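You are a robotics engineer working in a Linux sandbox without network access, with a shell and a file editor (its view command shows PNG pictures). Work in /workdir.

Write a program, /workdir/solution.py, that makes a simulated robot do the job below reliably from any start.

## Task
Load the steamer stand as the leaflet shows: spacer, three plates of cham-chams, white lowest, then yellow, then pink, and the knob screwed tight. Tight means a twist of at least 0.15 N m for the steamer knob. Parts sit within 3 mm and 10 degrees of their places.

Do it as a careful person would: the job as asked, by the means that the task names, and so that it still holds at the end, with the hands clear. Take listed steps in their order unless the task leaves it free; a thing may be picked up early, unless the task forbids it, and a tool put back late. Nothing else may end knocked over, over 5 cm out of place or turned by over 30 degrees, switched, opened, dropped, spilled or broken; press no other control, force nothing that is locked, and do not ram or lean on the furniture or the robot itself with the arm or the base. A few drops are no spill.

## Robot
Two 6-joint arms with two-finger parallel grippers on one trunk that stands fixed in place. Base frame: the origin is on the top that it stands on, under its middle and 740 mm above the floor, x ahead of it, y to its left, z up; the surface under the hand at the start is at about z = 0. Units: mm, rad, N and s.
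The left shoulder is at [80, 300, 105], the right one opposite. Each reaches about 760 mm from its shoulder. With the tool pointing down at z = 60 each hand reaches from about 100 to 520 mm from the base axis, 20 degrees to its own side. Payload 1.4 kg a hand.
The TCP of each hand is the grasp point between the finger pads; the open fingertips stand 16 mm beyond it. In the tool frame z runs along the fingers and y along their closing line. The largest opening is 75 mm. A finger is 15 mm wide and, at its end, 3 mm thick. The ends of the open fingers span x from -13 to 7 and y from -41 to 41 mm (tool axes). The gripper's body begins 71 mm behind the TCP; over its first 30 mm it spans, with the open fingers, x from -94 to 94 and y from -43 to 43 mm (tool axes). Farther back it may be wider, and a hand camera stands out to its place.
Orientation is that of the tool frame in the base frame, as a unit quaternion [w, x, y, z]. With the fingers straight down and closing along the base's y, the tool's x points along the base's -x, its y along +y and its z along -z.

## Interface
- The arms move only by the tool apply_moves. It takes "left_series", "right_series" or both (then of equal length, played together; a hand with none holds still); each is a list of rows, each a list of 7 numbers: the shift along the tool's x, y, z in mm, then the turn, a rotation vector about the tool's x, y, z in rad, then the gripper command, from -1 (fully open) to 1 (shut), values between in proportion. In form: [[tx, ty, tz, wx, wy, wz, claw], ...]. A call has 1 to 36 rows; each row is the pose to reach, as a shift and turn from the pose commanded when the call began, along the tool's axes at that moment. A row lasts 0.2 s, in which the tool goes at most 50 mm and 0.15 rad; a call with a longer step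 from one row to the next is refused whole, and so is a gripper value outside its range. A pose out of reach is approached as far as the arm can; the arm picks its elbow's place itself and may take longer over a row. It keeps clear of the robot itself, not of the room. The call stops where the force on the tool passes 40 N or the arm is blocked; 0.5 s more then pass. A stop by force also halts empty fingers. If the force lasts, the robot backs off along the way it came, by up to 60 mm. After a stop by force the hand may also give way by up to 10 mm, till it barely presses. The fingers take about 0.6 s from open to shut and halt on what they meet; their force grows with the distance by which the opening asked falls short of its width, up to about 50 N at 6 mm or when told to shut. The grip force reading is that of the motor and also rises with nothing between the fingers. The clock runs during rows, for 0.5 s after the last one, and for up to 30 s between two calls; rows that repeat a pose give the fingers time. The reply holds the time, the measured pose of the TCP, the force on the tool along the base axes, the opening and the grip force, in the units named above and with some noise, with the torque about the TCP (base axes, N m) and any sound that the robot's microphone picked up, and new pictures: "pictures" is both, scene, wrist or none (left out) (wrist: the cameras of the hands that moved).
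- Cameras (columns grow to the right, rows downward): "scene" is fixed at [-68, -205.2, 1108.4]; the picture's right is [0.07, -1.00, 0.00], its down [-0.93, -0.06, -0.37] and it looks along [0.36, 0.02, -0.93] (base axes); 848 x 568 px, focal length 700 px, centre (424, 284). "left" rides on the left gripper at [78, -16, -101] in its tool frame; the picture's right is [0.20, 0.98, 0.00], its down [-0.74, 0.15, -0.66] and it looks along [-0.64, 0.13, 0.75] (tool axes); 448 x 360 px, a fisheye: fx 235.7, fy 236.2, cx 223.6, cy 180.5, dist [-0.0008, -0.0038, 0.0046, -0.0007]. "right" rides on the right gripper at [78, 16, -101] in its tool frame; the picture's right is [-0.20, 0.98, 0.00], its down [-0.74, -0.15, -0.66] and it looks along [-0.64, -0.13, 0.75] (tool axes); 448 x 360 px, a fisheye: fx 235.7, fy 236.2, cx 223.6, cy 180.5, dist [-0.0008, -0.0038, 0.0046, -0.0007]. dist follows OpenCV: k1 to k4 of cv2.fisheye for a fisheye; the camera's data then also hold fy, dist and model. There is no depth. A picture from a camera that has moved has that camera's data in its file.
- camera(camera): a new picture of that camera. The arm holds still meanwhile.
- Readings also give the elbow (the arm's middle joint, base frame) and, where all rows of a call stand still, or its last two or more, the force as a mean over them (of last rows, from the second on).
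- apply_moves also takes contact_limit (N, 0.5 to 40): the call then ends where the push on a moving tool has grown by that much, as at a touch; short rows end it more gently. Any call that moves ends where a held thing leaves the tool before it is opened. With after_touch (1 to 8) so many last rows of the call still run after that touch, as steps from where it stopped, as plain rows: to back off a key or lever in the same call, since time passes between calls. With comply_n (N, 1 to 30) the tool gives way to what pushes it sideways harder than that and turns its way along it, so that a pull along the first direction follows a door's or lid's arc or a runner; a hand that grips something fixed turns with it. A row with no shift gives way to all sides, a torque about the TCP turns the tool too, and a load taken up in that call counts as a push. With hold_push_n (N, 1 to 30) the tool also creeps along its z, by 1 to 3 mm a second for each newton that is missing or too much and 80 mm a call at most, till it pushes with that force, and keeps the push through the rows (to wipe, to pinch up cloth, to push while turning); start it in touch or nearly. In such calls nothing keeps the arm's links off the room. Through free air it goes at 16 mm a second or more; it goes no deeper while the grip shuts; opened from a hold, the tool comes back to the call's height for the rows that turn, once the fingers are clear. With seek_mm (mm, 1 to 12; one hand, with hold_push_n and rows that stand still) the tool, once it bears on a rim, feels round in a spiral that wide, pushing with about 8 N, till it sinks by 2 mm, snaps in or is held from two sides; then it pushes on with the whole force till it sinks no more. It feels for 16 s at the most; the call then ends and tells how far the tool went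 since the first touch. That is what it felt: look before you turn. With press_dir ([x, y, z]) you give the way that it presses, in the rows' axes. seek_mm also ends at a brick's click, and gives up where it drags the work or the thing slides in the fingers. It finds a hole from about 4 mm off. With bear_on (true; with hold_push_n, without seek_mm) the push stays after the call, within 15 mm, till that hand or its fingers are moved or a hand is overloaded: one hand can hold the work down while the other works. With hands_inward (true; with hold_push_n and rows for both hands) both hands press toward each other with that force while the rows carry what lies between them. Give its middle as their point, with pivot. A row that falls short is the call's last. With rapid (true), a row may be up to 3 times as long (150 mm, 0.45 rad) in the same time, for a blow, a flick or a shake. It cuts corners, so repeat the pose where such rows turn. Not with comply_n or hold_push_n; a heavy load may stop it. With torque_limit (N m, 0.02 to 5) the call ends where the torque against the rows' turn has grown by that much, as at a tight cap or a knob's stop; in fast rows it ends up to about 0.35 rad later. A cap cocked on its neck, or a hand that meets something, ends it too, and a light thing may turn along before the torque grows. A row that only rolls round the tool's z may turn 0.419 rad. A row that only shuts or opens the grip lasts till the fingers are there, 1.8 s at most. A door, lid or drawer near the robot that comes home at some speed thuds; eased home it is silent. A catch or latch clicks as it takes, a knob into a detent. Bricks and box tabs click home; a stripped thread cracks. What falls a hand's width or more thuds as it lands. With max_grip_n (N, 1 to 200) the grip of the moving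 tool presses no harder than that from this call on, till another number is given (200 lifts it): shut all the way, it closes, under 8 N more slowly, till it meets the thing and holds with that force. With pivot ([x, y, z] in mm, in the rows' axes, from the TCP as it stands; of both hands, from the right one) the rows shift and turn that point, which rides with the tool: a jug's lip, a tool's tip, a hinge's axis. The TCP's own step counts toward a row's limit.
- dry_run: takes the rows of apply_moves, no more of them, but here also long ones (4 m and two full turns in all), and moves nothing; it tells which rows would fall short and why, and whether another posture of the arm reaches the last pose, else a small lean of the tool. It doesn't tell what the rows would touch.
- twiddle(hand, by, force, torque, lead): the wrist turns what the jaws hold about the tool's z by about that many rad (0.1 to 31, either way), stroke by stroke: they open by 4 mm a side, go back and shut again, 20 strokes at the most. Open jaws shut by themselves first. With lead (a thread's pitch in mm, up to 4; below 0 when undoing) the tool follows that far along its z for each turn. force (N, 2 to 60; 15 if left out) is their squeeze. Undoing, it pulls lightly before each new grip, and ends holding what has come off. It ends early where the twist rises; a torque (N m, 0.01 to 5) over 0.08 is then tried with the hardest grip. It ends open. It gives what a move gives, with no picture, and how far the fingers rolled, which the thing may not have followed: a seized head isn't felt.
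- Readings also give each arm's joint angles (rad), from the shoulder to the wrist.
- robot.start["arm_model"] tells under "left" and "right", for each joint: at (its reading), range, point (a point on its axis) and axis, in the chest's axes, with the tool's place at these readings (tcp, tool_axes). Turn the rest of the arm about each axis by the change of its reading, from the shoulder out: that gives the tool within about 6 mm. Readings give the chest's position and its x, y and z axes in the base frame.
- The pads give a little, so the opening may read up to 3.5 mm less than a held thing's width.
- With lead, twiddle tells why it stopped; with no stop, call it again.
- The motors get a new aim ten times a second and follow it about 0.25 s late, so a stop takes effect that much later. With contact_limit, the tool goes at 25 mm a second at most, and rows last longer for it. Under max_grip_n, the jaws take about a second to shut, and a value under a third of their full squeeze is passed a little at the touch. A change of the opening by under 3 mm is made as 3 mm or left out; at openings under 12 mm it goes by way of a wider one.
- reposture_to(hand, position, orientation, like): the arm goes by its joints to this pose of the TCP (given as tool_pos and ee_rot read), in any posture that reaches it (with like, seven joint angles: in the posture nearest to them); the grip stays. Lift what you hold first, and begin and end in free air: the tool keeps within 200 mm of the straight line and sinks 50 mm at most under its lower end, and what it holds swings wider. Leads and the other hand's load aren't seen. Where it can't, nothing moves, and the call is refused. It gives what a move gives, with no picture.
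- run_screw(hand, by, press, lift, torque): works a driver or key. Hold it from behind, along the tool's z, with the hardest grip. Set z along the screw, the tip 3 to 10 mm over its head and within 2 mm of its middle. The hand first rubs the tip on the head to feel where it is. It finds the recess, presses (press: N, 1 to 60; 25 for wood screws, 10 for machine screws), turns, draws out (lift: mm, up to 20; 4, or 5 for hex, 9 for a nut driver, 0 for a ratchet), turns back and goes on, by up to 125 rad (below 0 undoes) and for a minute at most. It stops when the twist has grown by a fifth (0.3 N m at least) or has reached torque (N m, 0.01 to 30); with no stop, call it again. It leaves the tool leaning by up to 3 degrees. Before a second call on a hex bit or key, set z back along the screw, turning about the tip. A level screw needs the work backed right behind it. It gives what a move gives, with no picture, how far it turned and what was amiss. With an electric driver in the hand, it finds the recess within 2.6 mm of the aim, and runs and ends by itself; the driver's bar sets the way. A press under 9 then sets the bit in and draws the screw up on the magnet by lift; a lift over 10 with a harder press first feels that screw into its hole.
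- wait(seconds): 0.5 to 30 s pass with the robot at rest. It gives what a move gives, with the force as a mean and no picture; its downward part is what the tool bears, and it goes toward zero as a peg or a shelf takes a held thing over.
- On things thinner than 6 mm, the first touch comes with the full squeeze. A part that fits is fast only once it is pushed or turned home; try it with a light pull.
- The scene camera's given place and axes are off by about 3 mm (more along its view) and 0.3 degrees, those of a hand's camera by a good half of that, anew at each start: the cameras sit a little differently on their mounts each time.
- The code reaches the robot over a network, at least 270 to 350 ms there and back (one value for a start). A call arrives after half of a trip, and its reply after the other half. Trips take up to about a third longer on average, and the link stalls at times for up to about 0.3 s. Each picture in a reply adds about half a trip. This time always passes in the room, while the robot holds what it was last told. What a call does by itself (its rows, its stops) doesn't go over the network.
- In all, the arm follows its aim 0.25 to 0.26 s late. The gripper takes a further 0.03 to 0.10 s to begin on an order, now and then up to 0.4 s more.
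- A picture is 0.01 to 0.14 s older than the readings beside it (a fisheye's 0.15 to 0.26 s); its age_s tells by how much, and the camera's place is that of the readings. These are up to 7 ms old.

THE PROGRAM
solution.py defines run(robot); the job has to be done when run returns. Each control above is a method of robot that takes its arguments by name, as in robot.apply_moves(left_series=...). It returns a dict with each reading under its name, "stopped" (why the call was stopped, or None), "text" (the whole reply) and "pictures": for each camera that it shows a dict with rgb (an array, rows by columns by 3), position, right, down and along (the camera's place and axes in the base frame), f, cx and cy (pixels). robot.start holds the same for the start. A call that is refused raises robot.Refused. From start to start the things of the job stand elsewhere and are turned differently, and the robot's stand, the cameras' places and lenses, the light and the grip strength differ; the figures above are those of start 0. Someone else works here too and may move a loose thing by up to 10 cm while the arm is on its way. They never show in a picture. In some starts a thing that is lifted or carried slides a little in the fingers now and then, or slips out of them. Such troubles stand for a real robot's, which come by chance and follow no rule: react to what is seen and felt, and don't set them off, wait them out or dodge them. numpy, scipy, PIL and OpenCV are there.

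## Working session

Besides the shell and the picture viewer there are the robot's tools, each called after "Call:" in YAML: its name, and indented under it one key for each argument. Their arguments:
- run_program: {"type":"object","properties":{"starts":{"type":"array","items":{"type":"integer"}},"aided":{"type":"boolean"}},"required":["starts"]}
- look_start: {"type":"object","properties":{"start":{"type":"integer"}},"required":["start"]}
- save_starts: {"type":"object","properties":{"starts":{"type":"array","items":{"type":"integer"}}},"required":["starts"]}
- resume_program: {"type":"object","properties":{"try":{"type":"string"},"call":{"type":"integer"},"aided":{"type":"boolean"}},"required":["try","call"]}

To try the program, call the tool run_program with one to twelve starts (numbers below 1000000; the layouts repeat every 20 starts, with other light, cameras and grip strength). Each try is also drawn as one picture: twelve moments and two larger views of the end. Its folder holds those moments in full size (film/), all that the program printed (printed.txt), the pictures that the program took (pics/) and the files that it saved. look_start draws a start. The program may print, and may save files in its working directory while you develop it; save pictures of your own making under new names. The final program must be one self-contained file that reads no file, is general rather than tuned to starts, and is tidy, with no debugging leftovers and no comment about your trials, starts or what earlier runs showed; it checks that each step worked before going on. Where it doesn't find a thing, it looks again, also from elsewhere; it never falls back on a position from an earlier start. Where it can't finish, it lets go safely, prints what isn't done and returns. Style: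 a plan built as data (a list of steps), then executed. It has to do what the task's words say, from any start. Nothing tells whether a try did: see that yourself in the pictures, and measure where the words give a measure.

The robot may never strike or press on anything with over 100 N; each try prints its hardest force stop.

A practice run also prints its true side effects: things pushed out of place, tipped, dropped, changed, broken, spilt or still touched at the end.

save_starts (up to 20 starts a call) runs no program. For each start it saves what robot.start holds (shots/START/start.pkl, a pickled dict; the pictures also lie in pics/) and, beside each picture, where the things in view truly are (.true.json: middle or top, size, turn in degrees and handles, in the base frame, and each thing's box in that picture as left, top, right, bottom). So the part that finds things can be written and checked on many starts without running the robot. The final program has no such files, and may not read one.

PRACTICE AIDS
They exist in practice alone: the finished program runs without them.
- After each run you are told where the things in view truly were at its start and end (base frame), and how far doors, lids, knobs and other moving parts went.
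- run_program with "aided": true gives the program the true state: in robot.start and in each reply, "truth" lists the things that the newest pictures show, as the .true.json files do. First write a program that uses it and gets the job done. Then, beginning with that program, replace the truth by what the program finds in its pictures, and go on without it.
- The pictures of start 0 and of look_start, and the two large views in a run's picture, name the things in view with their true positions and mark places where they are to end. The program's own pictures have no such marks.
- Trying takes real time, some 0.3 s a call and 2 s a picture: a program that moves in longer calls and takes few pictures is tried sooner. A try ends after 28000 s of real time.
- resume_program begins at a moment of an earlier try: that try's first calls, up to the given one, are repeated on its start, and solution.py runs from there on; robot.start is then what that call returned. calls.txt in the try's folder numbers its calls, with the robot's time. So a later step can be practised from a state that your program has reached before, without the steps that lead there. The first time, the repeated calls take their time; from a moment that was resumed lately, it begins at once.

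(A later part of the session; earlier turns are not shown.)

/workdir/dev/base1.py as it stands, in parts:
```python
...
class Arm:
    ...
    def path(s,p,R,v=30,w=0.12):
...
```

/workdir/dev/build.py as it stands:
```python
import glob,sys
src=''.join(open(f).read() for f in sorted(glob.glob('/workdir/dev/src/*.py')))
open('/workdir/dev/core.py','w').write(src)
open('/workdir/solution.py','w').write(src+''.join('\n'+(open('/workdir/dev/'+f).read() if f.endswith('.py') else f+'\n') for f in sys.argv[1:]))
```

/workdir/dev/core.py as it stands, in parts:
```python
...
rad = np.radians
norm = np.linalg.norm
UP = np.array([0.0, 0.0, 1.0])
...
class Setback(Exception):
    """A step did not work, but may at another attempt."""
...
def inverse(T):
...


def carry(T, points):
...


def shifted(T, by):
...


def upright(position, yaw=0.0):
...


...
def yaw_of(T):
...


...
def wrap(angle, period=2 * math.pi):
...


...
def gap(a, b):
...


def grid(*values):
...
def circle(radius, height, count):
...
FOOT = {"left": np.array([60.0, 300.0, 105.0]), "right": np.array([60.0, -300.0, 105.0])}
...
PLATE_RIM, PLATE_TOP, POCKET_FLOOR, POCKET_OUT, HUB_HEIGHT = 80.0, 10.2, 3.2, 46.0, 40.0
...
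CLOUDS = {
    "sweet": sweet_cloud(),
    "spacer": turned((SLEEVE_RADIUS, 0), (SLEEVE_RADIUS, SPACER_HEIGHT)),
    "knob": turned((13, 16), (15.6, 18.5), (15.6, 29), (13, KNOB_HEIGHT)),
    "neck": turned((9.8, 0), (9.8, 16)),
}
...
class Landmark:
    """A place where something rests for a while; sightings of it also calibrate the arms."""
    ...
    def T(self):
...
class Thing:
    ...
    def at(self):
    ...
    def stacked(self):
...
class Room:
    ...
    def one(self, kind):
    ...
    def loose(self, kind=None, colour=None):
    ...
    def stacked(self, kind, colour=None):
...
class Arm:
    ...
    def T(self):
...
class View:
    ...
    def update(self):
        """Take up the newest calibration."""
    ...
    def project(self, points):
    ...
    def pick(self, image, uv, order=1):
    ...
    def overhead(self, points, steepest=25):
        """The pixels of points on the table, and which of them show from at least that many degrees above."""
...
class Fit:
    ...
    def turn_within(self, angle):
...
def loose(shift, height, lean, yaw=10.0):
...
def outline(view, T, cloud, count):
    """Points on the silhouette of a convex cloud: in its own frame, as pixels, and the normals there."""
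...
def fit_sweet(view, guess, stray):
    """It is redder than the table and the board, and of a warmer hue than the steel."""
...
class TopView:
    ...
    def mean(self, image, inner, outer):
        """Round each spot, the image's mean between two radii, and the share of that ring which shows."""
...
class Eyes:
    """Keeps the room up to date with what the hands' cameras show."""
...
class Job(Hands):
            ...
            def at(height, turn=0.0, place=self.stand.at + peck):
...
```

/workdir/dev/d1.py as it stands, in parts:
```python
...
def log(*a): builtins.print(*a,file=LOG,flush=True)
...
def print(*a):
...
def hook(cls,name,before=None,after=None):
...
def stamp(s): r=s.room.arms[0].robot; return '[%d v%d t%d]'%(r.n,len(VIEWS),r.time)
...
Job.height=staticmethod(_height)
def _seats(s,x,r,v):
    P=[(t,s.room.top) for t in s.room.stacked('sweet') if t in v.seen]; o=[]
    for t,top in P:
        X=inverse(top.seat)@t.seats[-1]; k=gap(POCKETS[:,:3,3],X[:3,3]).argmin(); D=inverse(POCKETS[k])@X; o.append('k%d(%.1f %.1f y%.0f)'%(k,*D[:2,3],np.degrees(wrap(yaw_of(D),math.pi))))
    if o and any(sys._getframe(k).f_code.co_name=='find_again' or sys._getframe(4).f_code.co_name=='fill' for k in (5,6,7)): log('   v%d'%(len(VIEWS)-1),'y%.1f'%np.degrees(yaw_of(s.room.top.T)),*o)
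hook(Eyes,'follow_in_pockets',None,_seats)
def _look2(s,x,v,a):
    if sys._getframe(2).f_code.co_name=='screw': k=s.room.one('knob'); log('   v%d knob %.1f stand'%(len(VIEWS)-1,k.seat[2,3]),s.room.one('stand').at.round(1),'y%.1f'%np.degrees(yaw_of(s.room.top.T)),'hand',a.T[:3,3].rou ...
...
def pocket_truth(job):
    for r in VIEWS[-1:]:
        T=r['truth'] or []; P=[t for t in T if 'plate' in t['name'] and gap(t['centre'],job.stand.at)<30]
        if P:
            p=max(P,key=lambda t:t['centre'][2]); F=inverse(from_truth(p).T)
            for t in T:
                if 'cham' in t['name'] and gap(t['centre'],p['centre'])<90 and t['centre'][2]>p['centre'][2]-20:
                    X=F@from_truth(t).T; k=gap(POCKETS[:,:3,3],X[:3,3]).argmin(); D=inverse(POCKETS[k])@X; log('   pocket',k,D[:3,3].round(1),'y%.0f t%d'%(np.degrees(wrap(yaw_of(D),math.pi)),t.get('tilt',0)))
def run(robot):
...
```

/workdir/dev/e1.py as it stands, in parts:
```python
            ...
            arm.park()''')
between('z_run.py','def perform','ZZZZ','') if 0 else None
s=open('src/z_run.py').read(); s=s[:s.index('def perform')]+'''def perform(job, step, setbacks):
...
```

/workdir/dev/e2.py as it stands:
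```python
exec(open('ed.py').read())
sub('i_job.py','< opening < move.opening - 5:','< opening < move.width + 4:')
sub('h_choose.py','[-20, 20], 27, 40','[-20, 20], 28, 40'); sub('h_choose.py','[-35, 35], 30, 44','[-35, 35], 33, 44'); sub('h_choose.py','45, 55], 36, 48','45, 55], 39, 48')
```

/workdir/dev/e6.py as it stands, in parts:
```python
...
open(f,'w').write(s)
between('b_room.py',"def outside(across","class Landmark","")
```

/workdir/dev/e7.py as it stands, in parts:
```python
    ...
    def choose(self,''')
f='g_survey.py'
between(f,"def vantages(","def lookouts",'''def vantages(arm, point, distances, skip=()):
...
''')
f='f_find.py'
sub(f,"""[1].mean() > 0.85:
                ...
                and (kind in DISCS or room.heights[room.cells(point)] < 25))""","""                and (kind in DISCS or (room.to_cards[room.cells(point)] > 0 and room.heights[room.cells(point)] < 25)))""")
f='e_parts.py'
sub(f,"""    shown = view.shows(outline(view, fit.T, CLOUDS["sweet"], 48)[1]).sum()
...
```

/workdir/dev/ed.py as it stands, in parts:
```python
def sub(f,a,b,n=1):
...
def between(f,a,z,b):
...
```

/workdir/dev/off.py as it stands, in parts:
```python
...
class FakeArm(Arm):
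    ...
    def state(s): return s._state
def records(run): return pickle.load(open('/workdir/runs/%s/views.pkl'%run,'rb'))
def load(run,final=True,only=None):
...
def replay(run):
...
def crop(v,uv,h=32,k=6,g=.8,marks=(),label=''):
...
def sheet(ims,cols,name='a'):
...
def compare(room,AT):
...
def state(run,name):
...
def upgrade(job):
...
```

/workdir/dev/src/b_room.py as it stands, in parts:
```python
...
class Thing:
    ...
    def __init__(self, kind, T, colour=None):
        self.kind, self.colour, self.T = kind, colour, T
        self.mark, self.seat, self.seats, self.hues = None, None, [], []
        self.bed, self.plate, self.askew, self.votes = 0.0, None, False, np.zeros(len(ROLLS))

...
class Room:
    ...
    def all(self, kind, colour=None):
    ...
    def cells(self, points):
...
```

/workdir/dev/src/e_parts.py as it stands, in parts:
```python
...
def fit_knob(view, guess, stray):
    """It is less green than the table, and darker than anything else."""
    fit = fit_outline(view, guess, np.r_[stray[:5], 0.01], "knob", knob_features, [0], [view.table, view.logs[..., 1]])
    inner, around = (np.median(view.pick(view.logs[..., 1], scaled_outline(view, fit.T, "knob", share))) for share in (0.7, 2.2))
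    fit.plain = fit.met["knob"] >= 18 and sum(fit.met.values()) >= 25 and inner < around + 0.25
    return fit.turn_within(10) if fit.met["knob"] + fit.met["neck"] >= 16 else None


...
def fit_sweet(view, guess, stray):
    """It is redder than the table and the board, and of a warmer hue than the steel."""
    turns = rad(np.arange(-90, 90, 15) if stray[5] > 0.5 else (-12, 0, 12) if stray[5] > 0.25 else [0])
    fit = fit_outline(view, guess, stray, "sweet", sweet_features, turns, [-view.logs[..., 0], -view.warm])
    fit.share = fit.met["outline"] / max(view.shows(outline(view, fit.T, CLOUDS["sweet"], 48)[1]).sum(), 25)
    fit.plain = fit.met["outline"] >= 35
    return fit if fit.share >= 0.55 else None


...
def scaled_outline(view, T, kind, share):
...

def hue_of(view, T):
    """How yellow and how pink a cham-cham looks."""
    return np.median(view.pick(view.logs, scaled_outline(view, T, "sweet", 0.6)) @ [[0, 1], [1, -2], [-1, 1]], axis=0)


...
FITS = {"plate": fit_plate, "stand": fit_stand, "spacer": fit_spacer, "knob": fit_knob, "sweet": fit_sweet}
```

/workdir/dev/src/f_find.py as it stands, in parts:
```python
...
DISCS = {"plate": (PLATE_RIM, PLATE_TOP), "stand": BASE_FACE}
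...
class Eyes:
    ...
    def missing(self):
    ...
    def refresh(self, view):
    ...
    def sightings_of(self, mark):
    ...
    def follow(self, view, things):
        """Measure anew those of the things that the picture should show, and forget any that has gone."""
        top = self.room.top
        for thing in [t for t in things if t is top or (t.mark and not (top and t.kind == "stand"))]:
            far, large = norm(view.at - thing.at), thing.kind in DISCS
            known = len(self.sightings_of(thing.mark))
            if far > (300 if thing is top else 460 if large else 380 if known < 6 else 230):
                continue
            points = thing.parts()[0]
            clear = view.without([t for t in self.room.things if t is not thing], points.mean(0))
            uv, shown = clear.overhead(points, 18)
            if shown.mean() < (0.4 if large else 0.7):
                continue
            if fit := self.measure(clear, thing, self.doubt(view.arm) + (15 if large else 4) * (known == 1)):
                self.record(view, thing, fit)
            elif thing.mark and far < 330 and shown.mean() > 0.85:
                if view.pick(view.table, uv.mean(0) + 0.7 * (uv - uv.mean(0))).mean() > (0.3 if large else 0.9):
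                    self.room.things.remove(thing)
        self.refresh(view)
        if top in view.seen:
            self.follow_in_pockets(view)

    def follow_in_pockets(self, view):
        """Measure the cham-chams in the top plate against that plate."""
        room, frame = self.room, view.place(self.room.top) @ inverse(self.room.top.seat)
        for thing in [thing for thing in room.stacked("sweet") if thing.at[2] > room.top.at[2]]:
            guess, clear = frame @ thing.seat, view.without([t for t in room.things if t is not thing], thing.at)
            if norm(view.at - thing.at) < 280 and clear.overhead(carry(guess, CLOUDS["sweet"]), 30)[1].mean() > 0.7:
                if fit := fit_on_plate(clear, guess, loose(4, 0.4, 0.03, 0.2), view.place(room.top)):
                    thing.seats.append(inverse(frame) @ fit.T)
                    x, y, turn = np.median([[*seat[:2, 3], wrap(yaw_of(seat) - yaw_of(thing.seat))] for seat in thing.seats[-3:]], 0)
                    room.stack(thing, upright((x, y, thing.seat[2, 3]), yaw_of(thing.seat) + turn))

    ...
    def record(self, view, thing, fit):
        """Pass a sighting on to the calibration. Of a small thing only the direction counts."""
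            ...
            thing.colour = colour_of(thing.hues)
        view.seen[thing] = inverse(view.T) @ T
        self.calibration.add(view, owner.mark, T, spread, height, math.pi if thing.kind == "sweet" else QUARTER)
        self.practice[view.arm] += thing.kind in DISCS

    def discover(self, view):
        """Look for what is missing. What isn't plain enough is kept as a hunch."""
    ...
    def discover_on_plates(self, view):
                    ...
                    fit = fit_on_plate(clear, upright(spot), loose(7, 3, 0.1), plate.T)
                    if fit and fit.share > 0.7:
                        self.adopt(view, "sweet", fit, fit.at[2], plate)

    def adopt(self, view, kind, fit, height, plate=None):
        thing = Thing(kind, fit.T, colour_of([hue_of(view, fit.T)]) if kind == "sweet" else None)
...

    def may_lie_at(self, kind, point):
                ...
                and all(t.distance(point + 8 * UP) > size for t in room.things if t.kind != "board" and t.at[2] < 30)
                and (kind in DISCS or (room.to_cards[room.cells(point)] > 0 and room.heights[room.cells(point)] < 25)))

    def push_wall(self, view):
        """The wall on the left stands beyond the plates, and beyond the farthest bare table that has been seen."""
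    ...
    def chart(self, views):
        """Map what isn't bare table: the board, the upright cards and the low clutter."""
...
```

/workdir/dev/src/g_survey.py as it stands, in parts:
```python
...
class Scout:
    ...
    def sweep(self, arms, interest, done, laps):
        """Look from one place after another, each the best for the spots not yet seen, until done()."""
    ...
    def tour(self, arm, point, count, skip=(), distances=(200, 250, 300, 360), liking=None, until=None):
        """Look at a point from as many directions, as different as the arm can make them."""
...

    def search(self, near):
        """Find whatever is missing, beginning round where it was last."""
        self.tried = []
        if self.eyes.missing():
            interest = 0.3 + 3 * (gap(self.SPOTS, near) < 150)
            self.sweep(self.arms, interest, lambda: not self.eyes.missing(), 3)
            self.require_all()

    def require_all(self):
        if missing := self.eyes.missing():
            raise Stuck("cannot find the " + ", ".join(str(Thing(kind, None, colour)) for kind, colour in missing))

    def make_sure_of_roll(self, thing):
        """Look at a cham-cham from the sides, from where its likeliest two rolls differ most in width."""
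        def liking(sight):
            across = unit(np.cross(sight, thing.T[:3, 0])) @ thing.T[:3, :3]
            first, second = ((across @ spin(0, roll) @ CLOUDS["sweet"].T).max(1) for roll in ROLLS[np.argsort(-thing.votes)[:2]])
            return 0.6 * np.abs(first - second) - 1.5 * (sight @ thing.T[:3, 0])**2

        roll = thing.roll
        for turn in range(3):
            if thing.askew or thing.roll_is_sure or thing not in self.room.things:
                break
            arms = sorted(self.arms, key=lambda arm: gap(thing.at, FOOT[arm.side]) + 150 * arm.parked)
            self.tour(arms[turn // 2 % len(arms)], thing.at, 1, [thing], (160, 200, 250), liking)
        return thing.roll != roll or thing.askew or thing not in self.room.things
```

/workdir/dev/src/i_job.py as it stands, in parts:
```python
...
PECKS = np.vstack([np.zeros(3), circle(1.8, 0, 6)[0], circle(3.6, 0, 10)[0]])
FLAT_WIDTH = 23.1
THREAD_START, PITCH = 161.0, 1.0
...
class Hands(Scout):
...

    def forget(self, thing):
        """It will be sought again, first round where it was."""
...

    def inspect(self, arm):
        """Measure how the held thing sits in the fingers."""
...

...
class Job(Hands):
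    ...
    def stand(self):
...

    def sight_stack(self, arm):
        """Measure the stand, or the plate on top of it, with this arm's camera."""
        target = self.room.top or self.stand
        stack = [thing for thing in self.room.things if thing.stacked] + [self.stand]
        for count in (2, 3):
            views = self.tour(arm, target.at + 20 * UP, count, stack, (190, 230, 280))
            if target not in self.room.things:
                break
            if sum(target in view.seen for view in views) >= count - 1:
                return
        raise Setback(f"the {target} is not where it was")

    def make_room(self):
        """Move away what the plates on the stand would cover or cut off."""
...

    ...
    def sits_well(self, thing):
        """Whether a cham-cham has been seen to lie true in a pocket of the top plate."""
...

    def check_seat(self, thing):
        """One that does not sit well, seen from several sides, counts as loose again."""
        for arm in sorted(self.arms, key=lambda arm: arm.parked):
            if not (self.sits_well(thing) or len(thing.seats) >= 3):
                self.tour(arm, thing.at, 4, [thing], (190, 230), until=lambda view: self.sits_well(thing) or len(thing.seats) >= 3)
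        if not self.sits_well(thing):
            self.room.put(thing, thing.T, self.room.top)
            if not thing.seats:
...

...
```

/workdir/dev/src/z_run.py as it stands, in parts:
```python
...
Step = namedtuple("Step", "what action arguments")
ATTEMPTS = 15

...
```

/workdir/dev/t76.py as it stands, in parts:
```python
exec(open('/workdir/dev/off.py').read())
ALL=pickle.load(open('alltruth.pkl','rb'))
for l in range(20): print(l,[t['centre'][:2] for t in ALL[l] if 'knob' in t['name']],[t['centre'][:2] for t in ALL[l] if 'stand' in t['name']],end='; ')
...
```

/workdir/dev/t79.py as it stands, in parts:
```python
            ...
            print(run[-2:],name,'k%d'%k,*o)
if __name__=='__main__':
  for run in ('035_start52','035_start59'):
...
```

```bash
cd /workdir/dev; cat > t81.py <<'EOF'
exec(open('/workdir/dev/off.py').read())
V=load('035_start52',False,only=range(40,47)); ims=[]
for i in range(40,47):
    v=V[i]; T=upright((299,22,22),rad(124)); tr=[t for t in v.rec['truth'] or [] if 'white' in t['name'] and gap(t['centre'],(299,22))<130]
    print(i,v.tag,v.at.round(),[(t['centre'],t['yaw']) for t in tr],[(t[2][:3,3].round(),np.degrees(yaw_of(t[2])).round()) for t in v.rec['things'] if t[1]=='white' and gap(t[2][:3,3],(299,22))<130])
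    f=fit_sweet(v,T,loose(7,1,.02,.3)); print('   ',f and (f.at.round(),f.met,f.share))
    im=(255*(v.lens['rgb']/255.)**.8).astype('uint8')[...,::-1].copy(); cv2.circle(im,tuple(v.project(T[:3,3]).astype(int)),3,(0,0,255),-1); ims.append(im[::-1,::-1])
sheet(ims,4)
EOF
python3 t81.py; sed -n '/== 4/,/== 5/p' ../runs/035_start52/log.txt | grep -v "down\|opening"| cut -c1-200 | head
```

```text
40 g/take [222.  65. 179.] [([363.0, 101.0, 22.0], 80.0), ([285.0, 93.0, 22.0], 126.0)] [(array([301.,  21.,  22.]), np.float64(-55.0)), (array([364., 101.,  24.]), np.float64(-97.0))]
    None
41 g/find_again [251.  84. 205.] [([363.0, 101.0, 22.0], 80.0), ([285.0, 93.0, 22.0], 126.0)] [(array([301.,  21.,  22.]), np.float64(-55.0)), (array([364., 100.,  24.]), np.float64(-97.0))]
    None
42 g/find_again [ 237. -102.  168.] [([363.0, 101.0, 22.0], 80.0), ([285.0, 93.0, 22.0], 126.0)] [(array([301.,  21.,  22.]), np.float64(-55.0)), (array([364., 100.,  24.]), np.float64(-97.0))]
    None
43 g/find_again [393. 124. 167.] [([363.0, 101.0, 22.0], 80.0), ([285.0, 93.0, 22.0], 126.0)] [(array([301.,  21.,  22.]), np.float64(-55.0)), (array([364., 100.,  24.]), np.float64(-97.0))]
    None
44 g/follow_hunch [ 197. -296.  158.] [([363.0, 101.0, 22.0], 80.0), ([285.0, 93.0, 22.0], 126.0)] [(array([364., 100.,  24.]), np.float64(-97.0))]
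    None
45 g/follow_hunch [ 169. -187.  230.] [([363.0, 101.0, 22.0], 80.0), ([285.0, 93.0, 22.0], 126.0)] [(array([364., 100.,  24.]), np.float64(-97.0))]
    None
46 g/follow_hunch [223.  96. 158.] [([363.0, 101.0, 22.0], 80.0), ([285.0, 93.0, 22.0], 126.0)] [(array([364., 100.,  24.]), np.float64(-97.0))]
    None
== 4 [156 v40 t423] lay the white cham-chams in it
[156 v40 t423] take left white cham-cham at [301.  21.  22.] [  0. -31. -66. -37.] h-6 t-0 b8 -> [342. 192.  48.] h-93 t-0 b8 w24 cost 0.4
!! [165 v44 t452] lay the white cham-chams in it: the white cham-cham is not where it was
[181 v50 t514] take left white cham-cham at [286.  93.  22.] [  0. -24. -30. -30.] h-11 t-0 b8 -> [341. 192.  48.] h-93 t-0 b8 w24 cost 0.9
   v51 in hand [-0.7  0.2 -0.2  0.8 -0.  -0.2] 24.2 est [335. 195.  94.] TRUE [334. 195.  94.] y66 t0
[200 v53 t550] take left white cham-cham at [ 212. -113.   10.] [  0. -56. -46. -38.] h39 t16 b8 -> [402. 216.  48.] h-10 t16 b8 w24 cost 0.6
   v54 in hand [-0.3  0.2 -0.6 -0.7 -0.3 -1. ] 24.2 est [399. 211.  93.] TRUE [399. 211.  94.] y-24 t0
[225 v57 t598] take left white cham-cham at [364. 101.  22.] [   0.  -22. -132.  -59.] h-65 t-8 b0 -> [379. 277.  48.] h70 t-8 b0 w24 cost 1.0
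   v58 in hand [-0.6  0.1 -0.1  1.5 -3.9  0.5] 23.9 est [378. 277.  96.] TRUE [378. 278.  96.] y-114 t1
[246 v60 t640] take left white cham-cham askew at [ 295. -129.   12.] [0. 0. 0. 0.] h9 t16 b0 -> [ 260. -156.   10.] h-24 t16 b0 w24 cost 4.6 RELAY
```

View /workdir/dev/v/a.png

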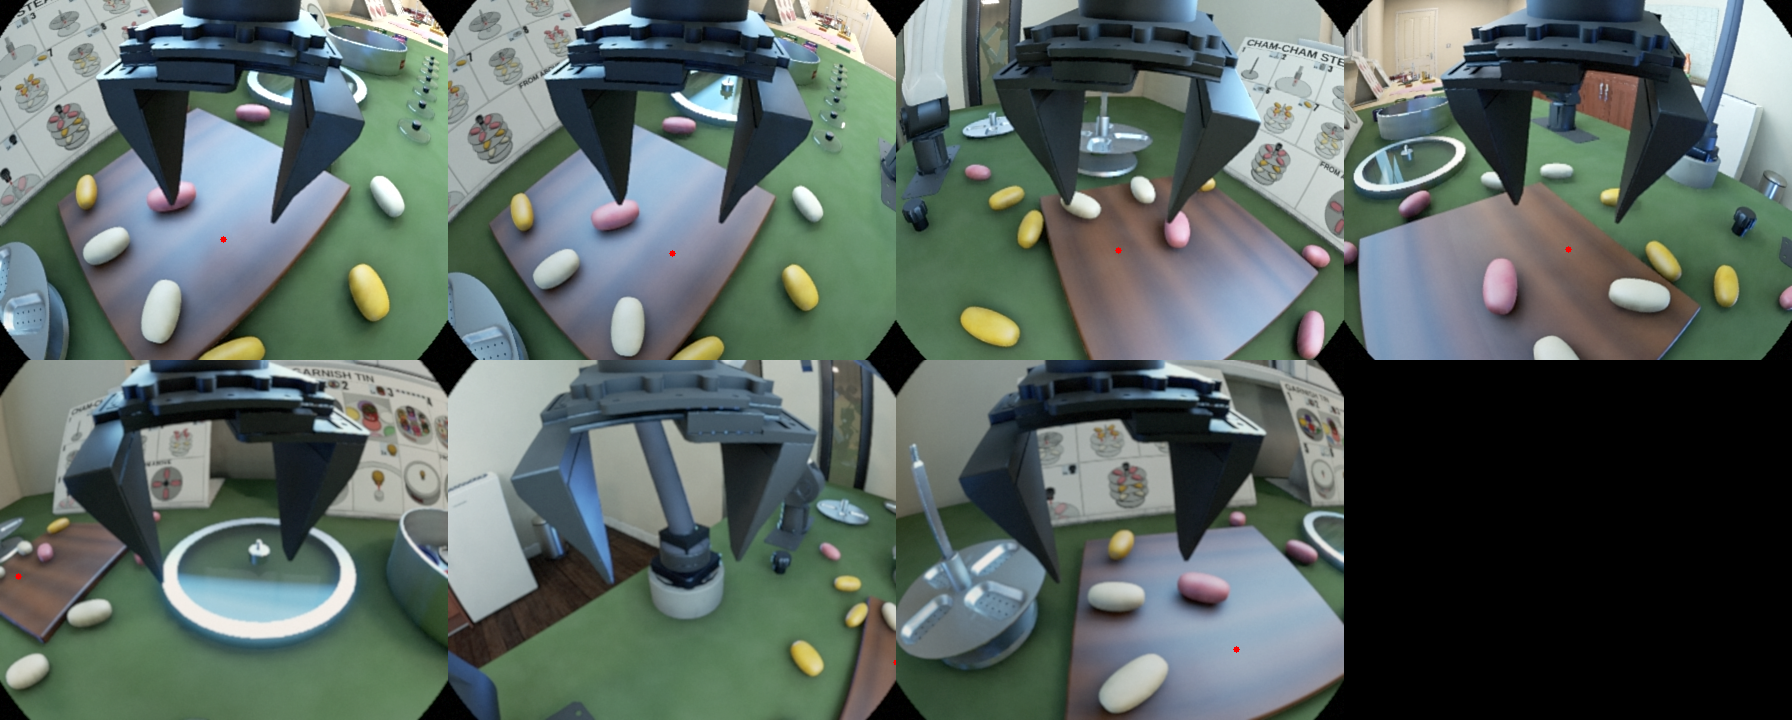

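```bash
cd /workdir/dev; cat > e3.py <<'EOF'
exec(open('ed.py').read())
sub('e_parts.py','''    inner, around = (np.median(view.pick(view.logs[..., 1], scaled_outline(view, fit.T, "knob", share))) for share in (0.7, 2.2))
    fit.plain = fit.met["knob"] >= 18 and sum(fit.met.values()) >= 25 and inner < around + 0.25
''','''    dark = tone(view, view.logs[..., 1], fit.T, "knob", 0.7) < tone(view, view.logs[..., 1], fit.T, "knob", 2.2) + 0.25
    fit.plain = fit.met["knob"] >= 18 and sum(fit.met.values()) >= 25 and dark and tone(view, view.warm, fit.T, "knob", 0.7) < -0.4
''')
sub('e_parts.py','''    fit.plain = fit.met["outline"] >= 35
    return fit if fit.share >= 0.55 else None
''','''    redder = tone(view, view.logs[..., 0], fit.T, "sweet", 0.6) - tone(view, view.logs[..., 0], fit.T, "sweet", 1.6)
    fit.plain = fit.met["outline"] >= 35 and redder > 0.75 * tone(view, view.table, fit.T, "sweet", 1.6) - 0.35
    return fit if fit.share >= 0.55 else None
''')
sub('e_parts.py','''def hue_of(view, T):
    """How yellow and how pink a cham-cham looks."""
    return np.median(view.pick(view.logs, scaled_outline(view, T, "sweet", 0.6)) @ [[0, 1], [1, -2], [-1, 1]], axis=0)
''','''def tone(view, image, T, kind, share):
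    """The image's usual value on a ring inside or outside a thing's outline."""
    return np.median(view.pick(image, scaled_outline(view, T, kind, share)), axis=0)


def hue_of(view, T):
    """How yellow and how pink a cham-cham looks."""
    return tone(view, view.logs @ [[0, 1], [1, -2], [-1, 1]], T, "sweet", 0.6)
''')
sub('b_room.py','self.mark, self.seat, self.seats, self.hues = None, None, [], []','self.mark, self.seat, self.seats, self.hues, self.plain_sights = None, None, [], [], 0')
sub('f_find.py','''        view.seen[thing] = inverse(view.T) @ T
''','''        view.seen[thing] = inverse(view.T) @ T
        thing.plain_sights += fit.plain
''')
sub('f_find.py','''                and (kind in DISCS or (room.to_cards[room.cells(point)] > 0 and room.heights[room.cells(point)] < 25)))''',
'''                and (kind in DISCS or (room.to_cards[room.cells(point)] > 0 and room.heights[room.cells(point)] < 25
                                       and all(gap(point, stand.at) < 600 for stand in room.all("stand")))))''')
sub('f_find.py','thing.seats[-3:]','thing.seats[-5:]')
sub('i_job.py','FLAT_WIDTH = 23.1','FLAT_WIDTH = 23.35')
sub('z_run.py','ATTEMPTS = 15','ATTEMPTS = 25')
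EOF
python3 e3.py; python3 build.py dbg.py d1.py; cat > t82.py <<'EOF'
exec(open('/workdir/dev/off.py').read())
ALL=pickle.load(open('alltruth.pkl','rb'))
def survey(run):
    room,eyes,views=replay(run); V=[]; done=False; R=records(run)
    n=next((i for i,r in enumerate(R) if any(t[0]=='board' or t[0]=='sweet' for t in r['things'])),len(R))
    for i,v in enumerate(views):
        if i==n:
            eyes.sought=list(FITS); W=[w for w in V if eyes.practice[w.arm]>=2]; eyes.chart(W)
            for w in W[::-1]: w.update(); eyes.discover(w)
            for w in W: w.update(); eyes.follow(w,[t for t in room.loose() if t.kind!='plate' and t not in w.seen])
            eyes.chart(W); print(run,n,'missing',eyes.missing())
        if 'take' in v.tag or 'sight' in v.tag: break
        V.append(v); eyes.follow(v,room.things); eyes.discover(v); eyes.push_wall(v)
    print('  ',i,'missing',eyes.missing(),' '.join('%s%d/%d'%((t.colour or t.kind)[:2],t.plain_sights,len(eyes.sightings_of(t.mark))) for t in room.things if t.mark))
    print('  ',[c for c in compare(room,ALL[int(run[-2:])%20]) if '?' in c])
if __name__=='__main__':
  for run in sys.argv[1:]: survey(run)
EOF
time python3 t82.py 035_start41 035_start52 035_start56 035_start59 027_start20 027_start22 027_start23 032_start21
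```

```text
035_start41 27 missing [('knob', None)]
   40 missing [('knob', None)] pl7/11 st5/11 pl6/7 pl3/3 wh1/1 wh6/7 wh4/4 ye5/5 pi6/6 pi7/7 pi4/5 ye4/4 ye5/5 wh8/8 sp6/6 ye5/5 pi2/3
   ['white cham-cham@[491. 288.]?', 'pink cham-cham@[ 310. -133.]?']
035_start52 25 missing []
   25 missing [] pl7/8 st5/9 pl5/9 pl2/3 pi4/5 sp5/6 pi4/4 pi5/5 wh4/4 wh3/3 ye3/3 ye6/6 pi6/6 ye5/5 wh5/5 kn1/1 ye6/6 wh3/4
   ['pink cham-cham@[503. -82.]?', 'knob@[ 91. 127.]?']
035_start56 31 missing []
   31 missing [] st5/9 pl9/9 pl1/1 pl4/5 wh6/6 pi5/5 wh2/2 wh3/3 sp3/3 ye5/5 ye5/5 pi6/6 ye5/5 wh6/6 ye6/6 kn3/4 pi7/7 pi4/4
   ['pink cham-cham@[406. -16.]?', 'knob@[388. 540.]?']
035_start59 39 missing []
   39 missing [] st7/12 pl9/9 pl2/6 pl1/1 pi6/6 wh6/6 ye6/6 pi6/6 sp5/6 ye5/5 wh4/4 pi4/5 wh2/2 pi4/4 ye6/6 kn6/6 wh6/6 ye5/5
   ['pink cham-cham@[216. -36.]?', 'knob@[284. 325.]?']
027_start20 27 missing []
   51 missing [] st6/11 pl8/11 pl9/13 pl4/7 sp3/4 pi6/6 wh8/8 pi5/7 ye6/6 ye8/8 wh9/9 kn6/7 wh7/7 ye4/5 ye4/4 pi4/4 pi5/5 wh4/4
   ['knob@[386.   9.]?', 'pink cham-cham@[ 152. -295.]?']
027_start22 23 missing []
   23 missing [] st3/11 pl8/11 pl1/1 pl4/6 ye2/2 pi6/6 wh2/3 pi4/4 ye6/6 sp6/6 kn7/7 wh6/6 wh3/3 wh3/3 pi2/2 ye6/6 pi3/3 ye2/2
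   ['pink cham-cham@[462. -42.]?', 'knob@[239.  77.]?']
027_start23 27 missing []
   27 missing [] pl7/7 st6/12 pl7/9 pl3/4 wh4/4 wh4/4 pi2/4 ye4/4 pi4/4 pi5/5 wh5/6 wh1/1 ye3/3 ye6/6 ye3/3 pi4/4 sp6/6 kn1/2
   ['white cham-cham@[249. 134.]?', 'yellow cham-cham@[152. -97.]?', 'yellow cham-cham@[193. -28.]?', 'knob@[ 207. -446.]?']
032_start21 30 missing []
   128 missing [] pl21/24 st23/39 pl7/18 pl20/26 pi8/8 ye7/7 pi6/6 ye6/6 wh6/6 wh7/7 kn9/9 sp3/6 wh10/11 ye6/6 wh6/6 pi6/6 ye11/11 pi6/6
   ['pink cham-cham@[ 310. -133.]?', 'knob@[478. 297.]?']
real	1m54.526s
user	1m53.211s
sys	0m1.464s
```

```bash
cd /workdir/dev; cat > t83.py <<'EOF'
exec(open('/workdir/dev/t82.py').read().split("if __name__")[0])
ims=[]
_ad=Eyes.adopt
def ad(s,v,kind,fit,h,plate=None):
    n=len(s.room.things); _ad(s,v,kind,fit,h,plate)
    if len(s.room.things)>n and (kind=='knob' or kind=='sweet' and min(gap(fit.at,p) for p in ((491,288),(249,134)))<10):
        k=kind; ims.append(crop(v,v.project(fit.at+15*UP*(k=='knob')),32,5,.7,[(outline(v,fit.T,CLOUDS[k],24)[1],(0,0,255))],'%s %s d%d'%(k,fit.at[:2].round(),norm(v.at-fit.at))))
        print(k,fit.at.round(),fit.met,'in',tone(v,v.logs,fit.T,k,.6),'out',tone(v,v.logs,fit.T,k,1.6),'warm',tone(v,v.warm,fit.T,k,.6).round(2),'table',tone(v,v.table,fit.T,k,1.6).round(2))
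Eyes.adopt=ad
for run in ('035_start41','027_start23','035_start52','035_start56'): survey(run)
sheet(ims,5)
EOF
python3 t83.py | grep -v missing
```

```text
sweet [492. 287.  10.] {'outline': 48} in [4.01 4.57 4.94] out [3.57 3.95 3.52] warm -2.39 table 1.0
   ['white cham-cham@[491. 288.]?', 'pink cham-cham@[ 310. -133.]?']
sweet [250. 132.   9.] {'outline': 47} in [4.11 4.29 4.53] out [3.44 3.86 3.59] warm -1.0 table 1.0
knob [ 212. -443.   -4.] {'knob': 20, 'neck': 5} in [4.28 4.47 4.32] out [4.21 4.44 4.16] warm -0.36 table 1.0
   ['white cham-cham@[249. 134.]?', 'yellow cham-cham@[152. -97.]?', 'yellow cham-cham@[193. -28.]?', 'knob@[ 207. -446.]?']
knob [ 93. 122.  -1.] {'knob': 26, 'neck': 8} in [3.45 3.72 3.9 ] out [4.13 4.52 4.2 ] warm -1.34 table 1.0
   ['pink cham-cham@[503. -82.]?', 'knob@[ 91. 127.]?']
knob [389. 539.  -1.] {'knob': 26, 'neck': 8} in [2.87 3.17 3.42] out [3.37 3.86 3.52] warm -1.29 table 1.0
   ['pink cham-cham@[406. -16.]?', 'knob@[388. 540.]?']
```

View /workdir/dev/v/a.png

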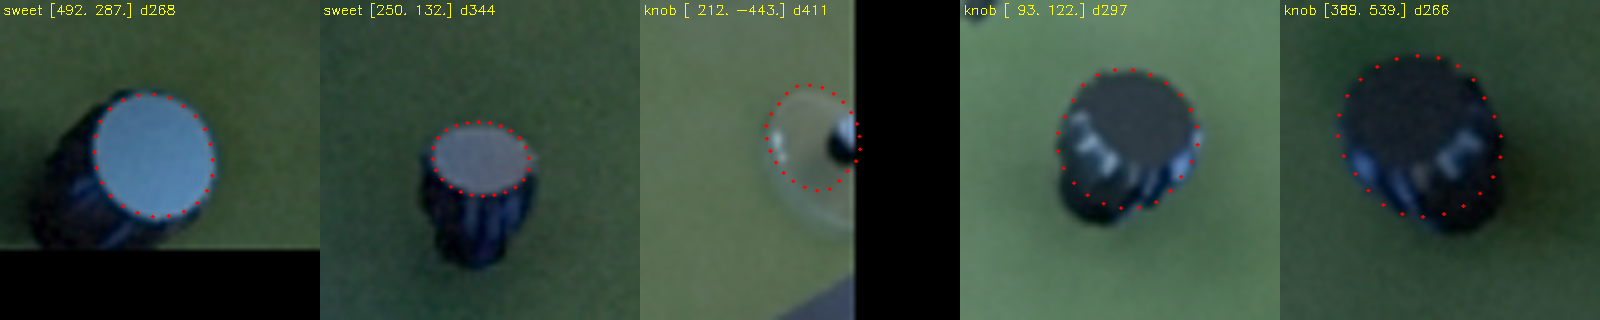

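```bash
cd /workdir/dev; cat > t78.py <<'EOF'
exec(open('/workdir/dev/off.py').read())
import glob,os
S={'sweet':[],'knob':[]}
for run in ['035_start41','035_start52','035_start56','035_start59','032_start21','032_start36','032_start32']+[os.path.basename(p) for p in sorted(glob.glob('../runs/02[789]_*'))]:
    try: R=records(run)
    except Exception: continue
    n=min(len(R),45); V=load(run,only=range(n))
    fin=R[n-1]['things']
    for i,v in enumerate(V[:n]):
        for kind,colour,T,seat in fin:
            if kind in S and seat is None and norm(v.at-T[:3,3])<420:
                uv,sh=v.overhead(carry(T,CLOUDS[kind]),25)
                if sh.mean()<.99: continue
                f=FITS[kind](v,T,loose(7,2,0.03))
                if not f or gap(f.at,T[:3,3])>6 or (kind=='sweet' and f.met['outline']<35) or (kind=='knob' and (f.met['knob']<18 or sum(f.met.values())<25)): continue
                t=lambda im,s:tone(v,im,f.T,kind,s)
                if kind=='sweet': S[kind].append((t(v.table,1.6),t(v.logs[...,0],.6)-t(v.logs[...,0],1.6),t(v.warm,.6),t(v.logs[...,0],.6)))
                else: S[kind].append((run[-2:],i,np.quantile(v.pick(v.logs[...,1],scaled_outline(v,f.T,kind,.8)),.25)-t(v.logs[...,1],2.2),t(v.warm,.7)))
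A=np.array(S['sweet']); q=[0,.005,.02,.05,.5]
for m in (A[:,0]>.9,A[:,0]<.1): print(m.sum(),'red',np.quantile(A[m,1],q),'warm',np.quantile(A[m&(A[:,3]<5.45),2],q))
print(len(S['knob']),*['%s/%d %.2f %.2f;'%a for a in sorted(S['knob'],key=lambda a:-a[2])[:14]])
EOF
python3 t78.py
```

```text
526 red [0.51 0.54 0.66 0.8  1.19] warm [-0.99 -0.92 -0.69 -0.55  0.25]
198 red [-0.31 -0.25  0.09  0.26  0.68] warm [-0.55 -0.53 -0.52 -0.48  0.53]
67 21/33 -0.67 -1.53; 41/39 -0.74 1.54; 20/1 -0.76 -2.33; 56/38 -0.81 -1.68; 20/3 -0.85 -1.68; 21/0 -0.86 -1.42; 20/22 -0.87 -1.49; 21/37 -0.88 -1.22; 20/36 -0.89 -1.75; 21/14 -0.91 -1.38; 56/1 -0.92 -1.58; 20/12 -0.92 -1.72; 21/11 -0.93 -1.42; 21/30 -0.94 -1.43;
```

```bash
cd /workdir/dev; cat > e4.py <<'EOF'
exec(open('ed.py').read())
between('e_parts.py','    dark = tone(view','    return fit.turn_within(10) if fit.met["knob"]','''    inner = np.quantile(view.pick(view.logs[..., 1], scaled_outline(view, fit.T, "knob", 0.8)), 0.25)
    black = inner < tone(view, view.logs[..., 1], fit.T, "knob", 2.2) - 0.5 and tone(view, view.warm, fit.T, "knob", 0.7) < -0.4
    fit.plain = fit.met["knob"] >= 18 and sum(fit.met.values()) >= 25 and black
''')
between('e_parts.py','    redder = tone(view','    return fit if fit.share >= 0.55','''    red, warm = tone(view, np.dstack([view.logs[..., 0], view.warm]), fit.T, "sweet", 0.6)
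    around, table = tone(view, np.dstack([view.logs[..., 0], view.table]), fit.T, "sweet", 1.6)
    fit.plain = fit.met["outline"] >= 35 and red > around + table - 0.35 and (warm > -0.85 or red > 5.5)
''')
between('g_survey.py','    def search(self, near):','    def require_all','''    def search(self, near):
        """Find whatever is missing, beginning round where it was last. One sighting is not trusted alone."""
        for _ in range(8):
            self.tried = []
            if self.eyes.missing():
                self.sweep(self.arms, 0.3 + 3 * (gap(self.SPOTS, near) < 150), lambda: not self.eyes.missing(), 3)
            doubtful = [thing for thing in self.room.loose() if thing.plain_sights < 2 and thing.kind not in DISCS]
            if not [thing for thing in doubtful if not self.confirm(thing)]:
                break
        self.require_all()

    def confirm(self, thing):
        """Look closely at a thing, and forget it unless it shows plainly."""
        views = []
        for arm in sorted(self.arms, key=lambda arm: gap(thing.at, FOOT[arm.side]) + 150 * arm.parked):
            if thing.plain_sights < 2 and thing in self.room.things and len(views) < 3:
                views += self.tour(arm, thing.at, 3, [thing], (170, 210, 260, 320),
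                                   until=lambda view: thing.plain_sights >= 2 or thing not in self.room.things)
        if thing.plain_sights < 2 and sum(thing in view.seen for view in views) < 2:
            self.forget(thing)
        thing.plain_sights = 2
        return thing in self.room.things

    def forget(self, thing):
        """It will be sought again, first round where it was."""
        self.room.things, self.last_seen = [t for t in self.room.things if t is not thing], thing.at

''')
between('i_job.py','    def forget(self, thing):','    def inspect','')
between('i_job.py','    def check_seat(self, thing):','        if not self.sits_well(thing):\n            self.room.put','''    def check_seat(self, thing):
        """One that does not sit well, seen from several sides, counts as loose again."""
        enough = len(thing.seats) + 3
        for arm in sorted(self.arms, key=lambda arm: arm.parked):
            if not (self.sits_well(thing) or len(thing.seats) >= enough):
                self.tour(arm, thing.at, 4, [thing], (190, 230), until=lambda view: self.sits_well(thing) or len(thing.seats) >= enough)
''')
between('i_job.py','    def sight_stack(self, arm):','    def make_room','''    def sight_stack(self, arm):
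        """Measure the stand, or the plate on top of it, with this arm's camera."""
        target = self.room.top or self.stand
        stack = [thing for thing in self.room.things if thing.stacked] + [self.stand]
        for count in (2, 3):
            views = self.tour(arm, target.at + 20 * UP, count, stack, (190, 230, 280))
            if sum(target in view.seen for view in views) >= count - 1:
                return
        self.eyes.find_stack(views + self.tour(arm, target.at, 3, stack, (300, 350, 400)))
        raise Setback(f"the {target} is not where it was")

''')
sub('f_find.py','''    def adopt(self''','''    def find_stack(self, views):
        """Seek the stand all round where it was. Plates that do not show on it count as lost."""
        room, stand = self.room, self.room.one("stand")
        for target in sorted(room.stacked("plate"), key=lambda plate: -plate.at[2]) + [stand]:
            for view, shift in ((view, shift) for view in views for shift in grid(*[(0, -50, 50, -100, 100)] * 2, [0])):
                fit = FITS[target.kind](view, shifted(target.T, shift), loose(27, 3, 0.02))
                if fit and fit.plain and abs(fit.at[2] - target.at[2]) < 8:
                    stand.mark = Landmark(fit.T)
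                    room.things = [t for t in room.things if not (t.stacked and t.at[2] > target.at[2] + HUB_HEIGHT - 1)]
                    return self.refresh(view)

    def adopt(self''')
sub('f_find.py','''            elif thing.mark and far < 330 and shown.mean() > 0.85:''','''            elif thing.mark and far < 330 and shown.mean() > 0.85 and not (self.anywhere and thing.kind == "stand"):''')
sub('f_find.py','''                    if fit and fit.share > 0.7:
                        self.adopt''','''                    if fit and fit.share > 0.7:
                        self.adopt''')
EOF
python3 e4.py; sed -i 's/for t in job.room.things: t.seats=getattr(t,.seats.,\[\])/for t in job.room.things: t.plain_sights=getattr(t,"plain_sights",2)/' d1.py
python3 - <<'EOF'
s=open('/workdir/dev/d1.py').read()
a=s.index('def _seats'); b=s.index('def _look2')
s=s[:a]+'''hook(Scout,'confirm',lambda s,t:log(stamp(s),'confirm',t,t.at.round()),lambda s,x,r,t:r or log('   refuted'))
hook(Hands,'tow',lambda s,p,a,T,d:log(stamp(s),'tow',p.at.round(),d.round()))
'''+s[b:]
s=s.replace("log('   pocket',k,D[:3,3].round(1),'y%.0f t%d'%(np.degrees(wrap(yaw_of(D),math.pi)),t.get('tilt',0)))","log('   pocket',k,D[:3,3].round(1),'y%.0f t%d'%(np.degrees(wrap(yaw_of(D),math.pi)),t.get('tilt',0)),'BAD'*bool(norm(D[:2,3])>2.7 or abs(wrap(t.get('tilt',0),180))>8))")
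open('/workdir/dev/d1.py','w').write(s)
EOF
python3 build.py dbg.py d1.py; time python3 t82.py 035_start41 027_start23 035_start52
cat > t84.py <<'EOF'
exec(open('/workdir/dev/off.py').read())
R=records('035_start52')
for k,n in ((3,None),(5,None),(7,None),(9,None)):
  idx=[i for i,r in enumerate(R) if 'sight_stack' in r['tag'] and sum(t[0]=='plate' and t[3] is not None for t in r['things'])==(k-3)//2][-2:]
  for d in ((70,60,0),(-95,20,0)):
    job=upgrade(state('035_start52',k)); room=job.room
    for t in room.things: t.plain_sights=2
    V=[v for v in load('035_start52',only=idx) if v]; st=room.one('stand'); p=st.at.copy(); st.mark=Landmark(shifted(st.T,d)); job.eyes.refresh(V[0]); t0=time.time(); n=len(room.things)
    job.eyes.find_stack(V); print(k,idx,(st.at-p).round(1),n-len(room.things),'%.1fs'%(time.time()-t0))
EOF
python3 t84.py
```

```text
035_start41 27 missing []
   40 missing [] pl7/11 st5/11 pl6/7 pl3/3 kn6/7 wh6/7 wh4/4 ye5/5 pi6/6 pi7/7 pi4/5 ye4/4 ye5/5 wh8/8 wh7/7 sp6/6 ye5/5 pi2/3
   ['knob@[478. 299.]?', 'pink cham-cham@[ 310. -133.]?']
027_start23 27 missing []
   27 missing [] pl7/7 st6/12 pl7/9 pl3/4 wh4/4 wh4/4 pi2/4 ye4/4 pi4/4 pi5/5 wh5/6 kn5/5 ye3/3 ye6/6 wh3/3 ye3/3 pi4/4 sp6/6
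   ['yellow cham-cham@[152. -97.]?', 'yellow cham-cham@[194. -28.]?']
035_start52 25 missing []
   25 missing [] pl7/8 st5/9 pl5/9 pl2/3 pi4/5 sp5/6 pi4/4 pi5/5 wh4/4 wh3/3 ye3/3 ye6/6 pi6/6 ye5/5 wh5/5 kn1/1 ye6/6 wh3/4
   ['pink cham-cham@[503. -82.]?', 'knob@[ 91. 127.]?']
3 [34, 35] [-0.4  1.3  0.1] 0 0.1s
3 [34, 35] [-0.4  1.3  0.1] 0 0.2s
5 [66, 67] [-0.  -0.  -0.2] 0 0.2s
5 [66, 67] [-0.  -0.  -0.2] 0 0.5s
7 [91, 92] [ 0.3 -0.1 -0.1] 0 0.2s
7 [91, 92] [ 0.3 -0.1 -0.1] 0 0.5s
9 [118, 119] [ 0.4 -0.2 -0.1] 0 0.2s
9 [118, 119] [ 0.4 -0.2 -0.1] 0 0.5s
real	0m40.897s
user	0m40.637s
sys	0m0.452s
```

```bash
cd /workdir/dev; sed -i 's/t.at\[2\] > target.at\[2\] + HUB_HEIGHT - 1/t.at[2] > target.at[2] + 30/' src/f_find.py; python3 build.py dbg.py d1.py; cat > sumr.sh <<'EOF'
#!/bin/bash
for d in /workdir/runs/$1_*; do echo "## $(basename $d) $(grep -c RELAY $d/log.txt) relays; $(tail -1 $d/log.txt | cut -c1-60)"; grep "^!!\|BAD\|heard\|stopped\|out of reach\|refuted\|tow \|confirm" $d/log.txt | grep -v "torque grew" | cut -c1-${2:-170}; done
EOF
chmod +x sumr.sh
```

```text
(no output)
```

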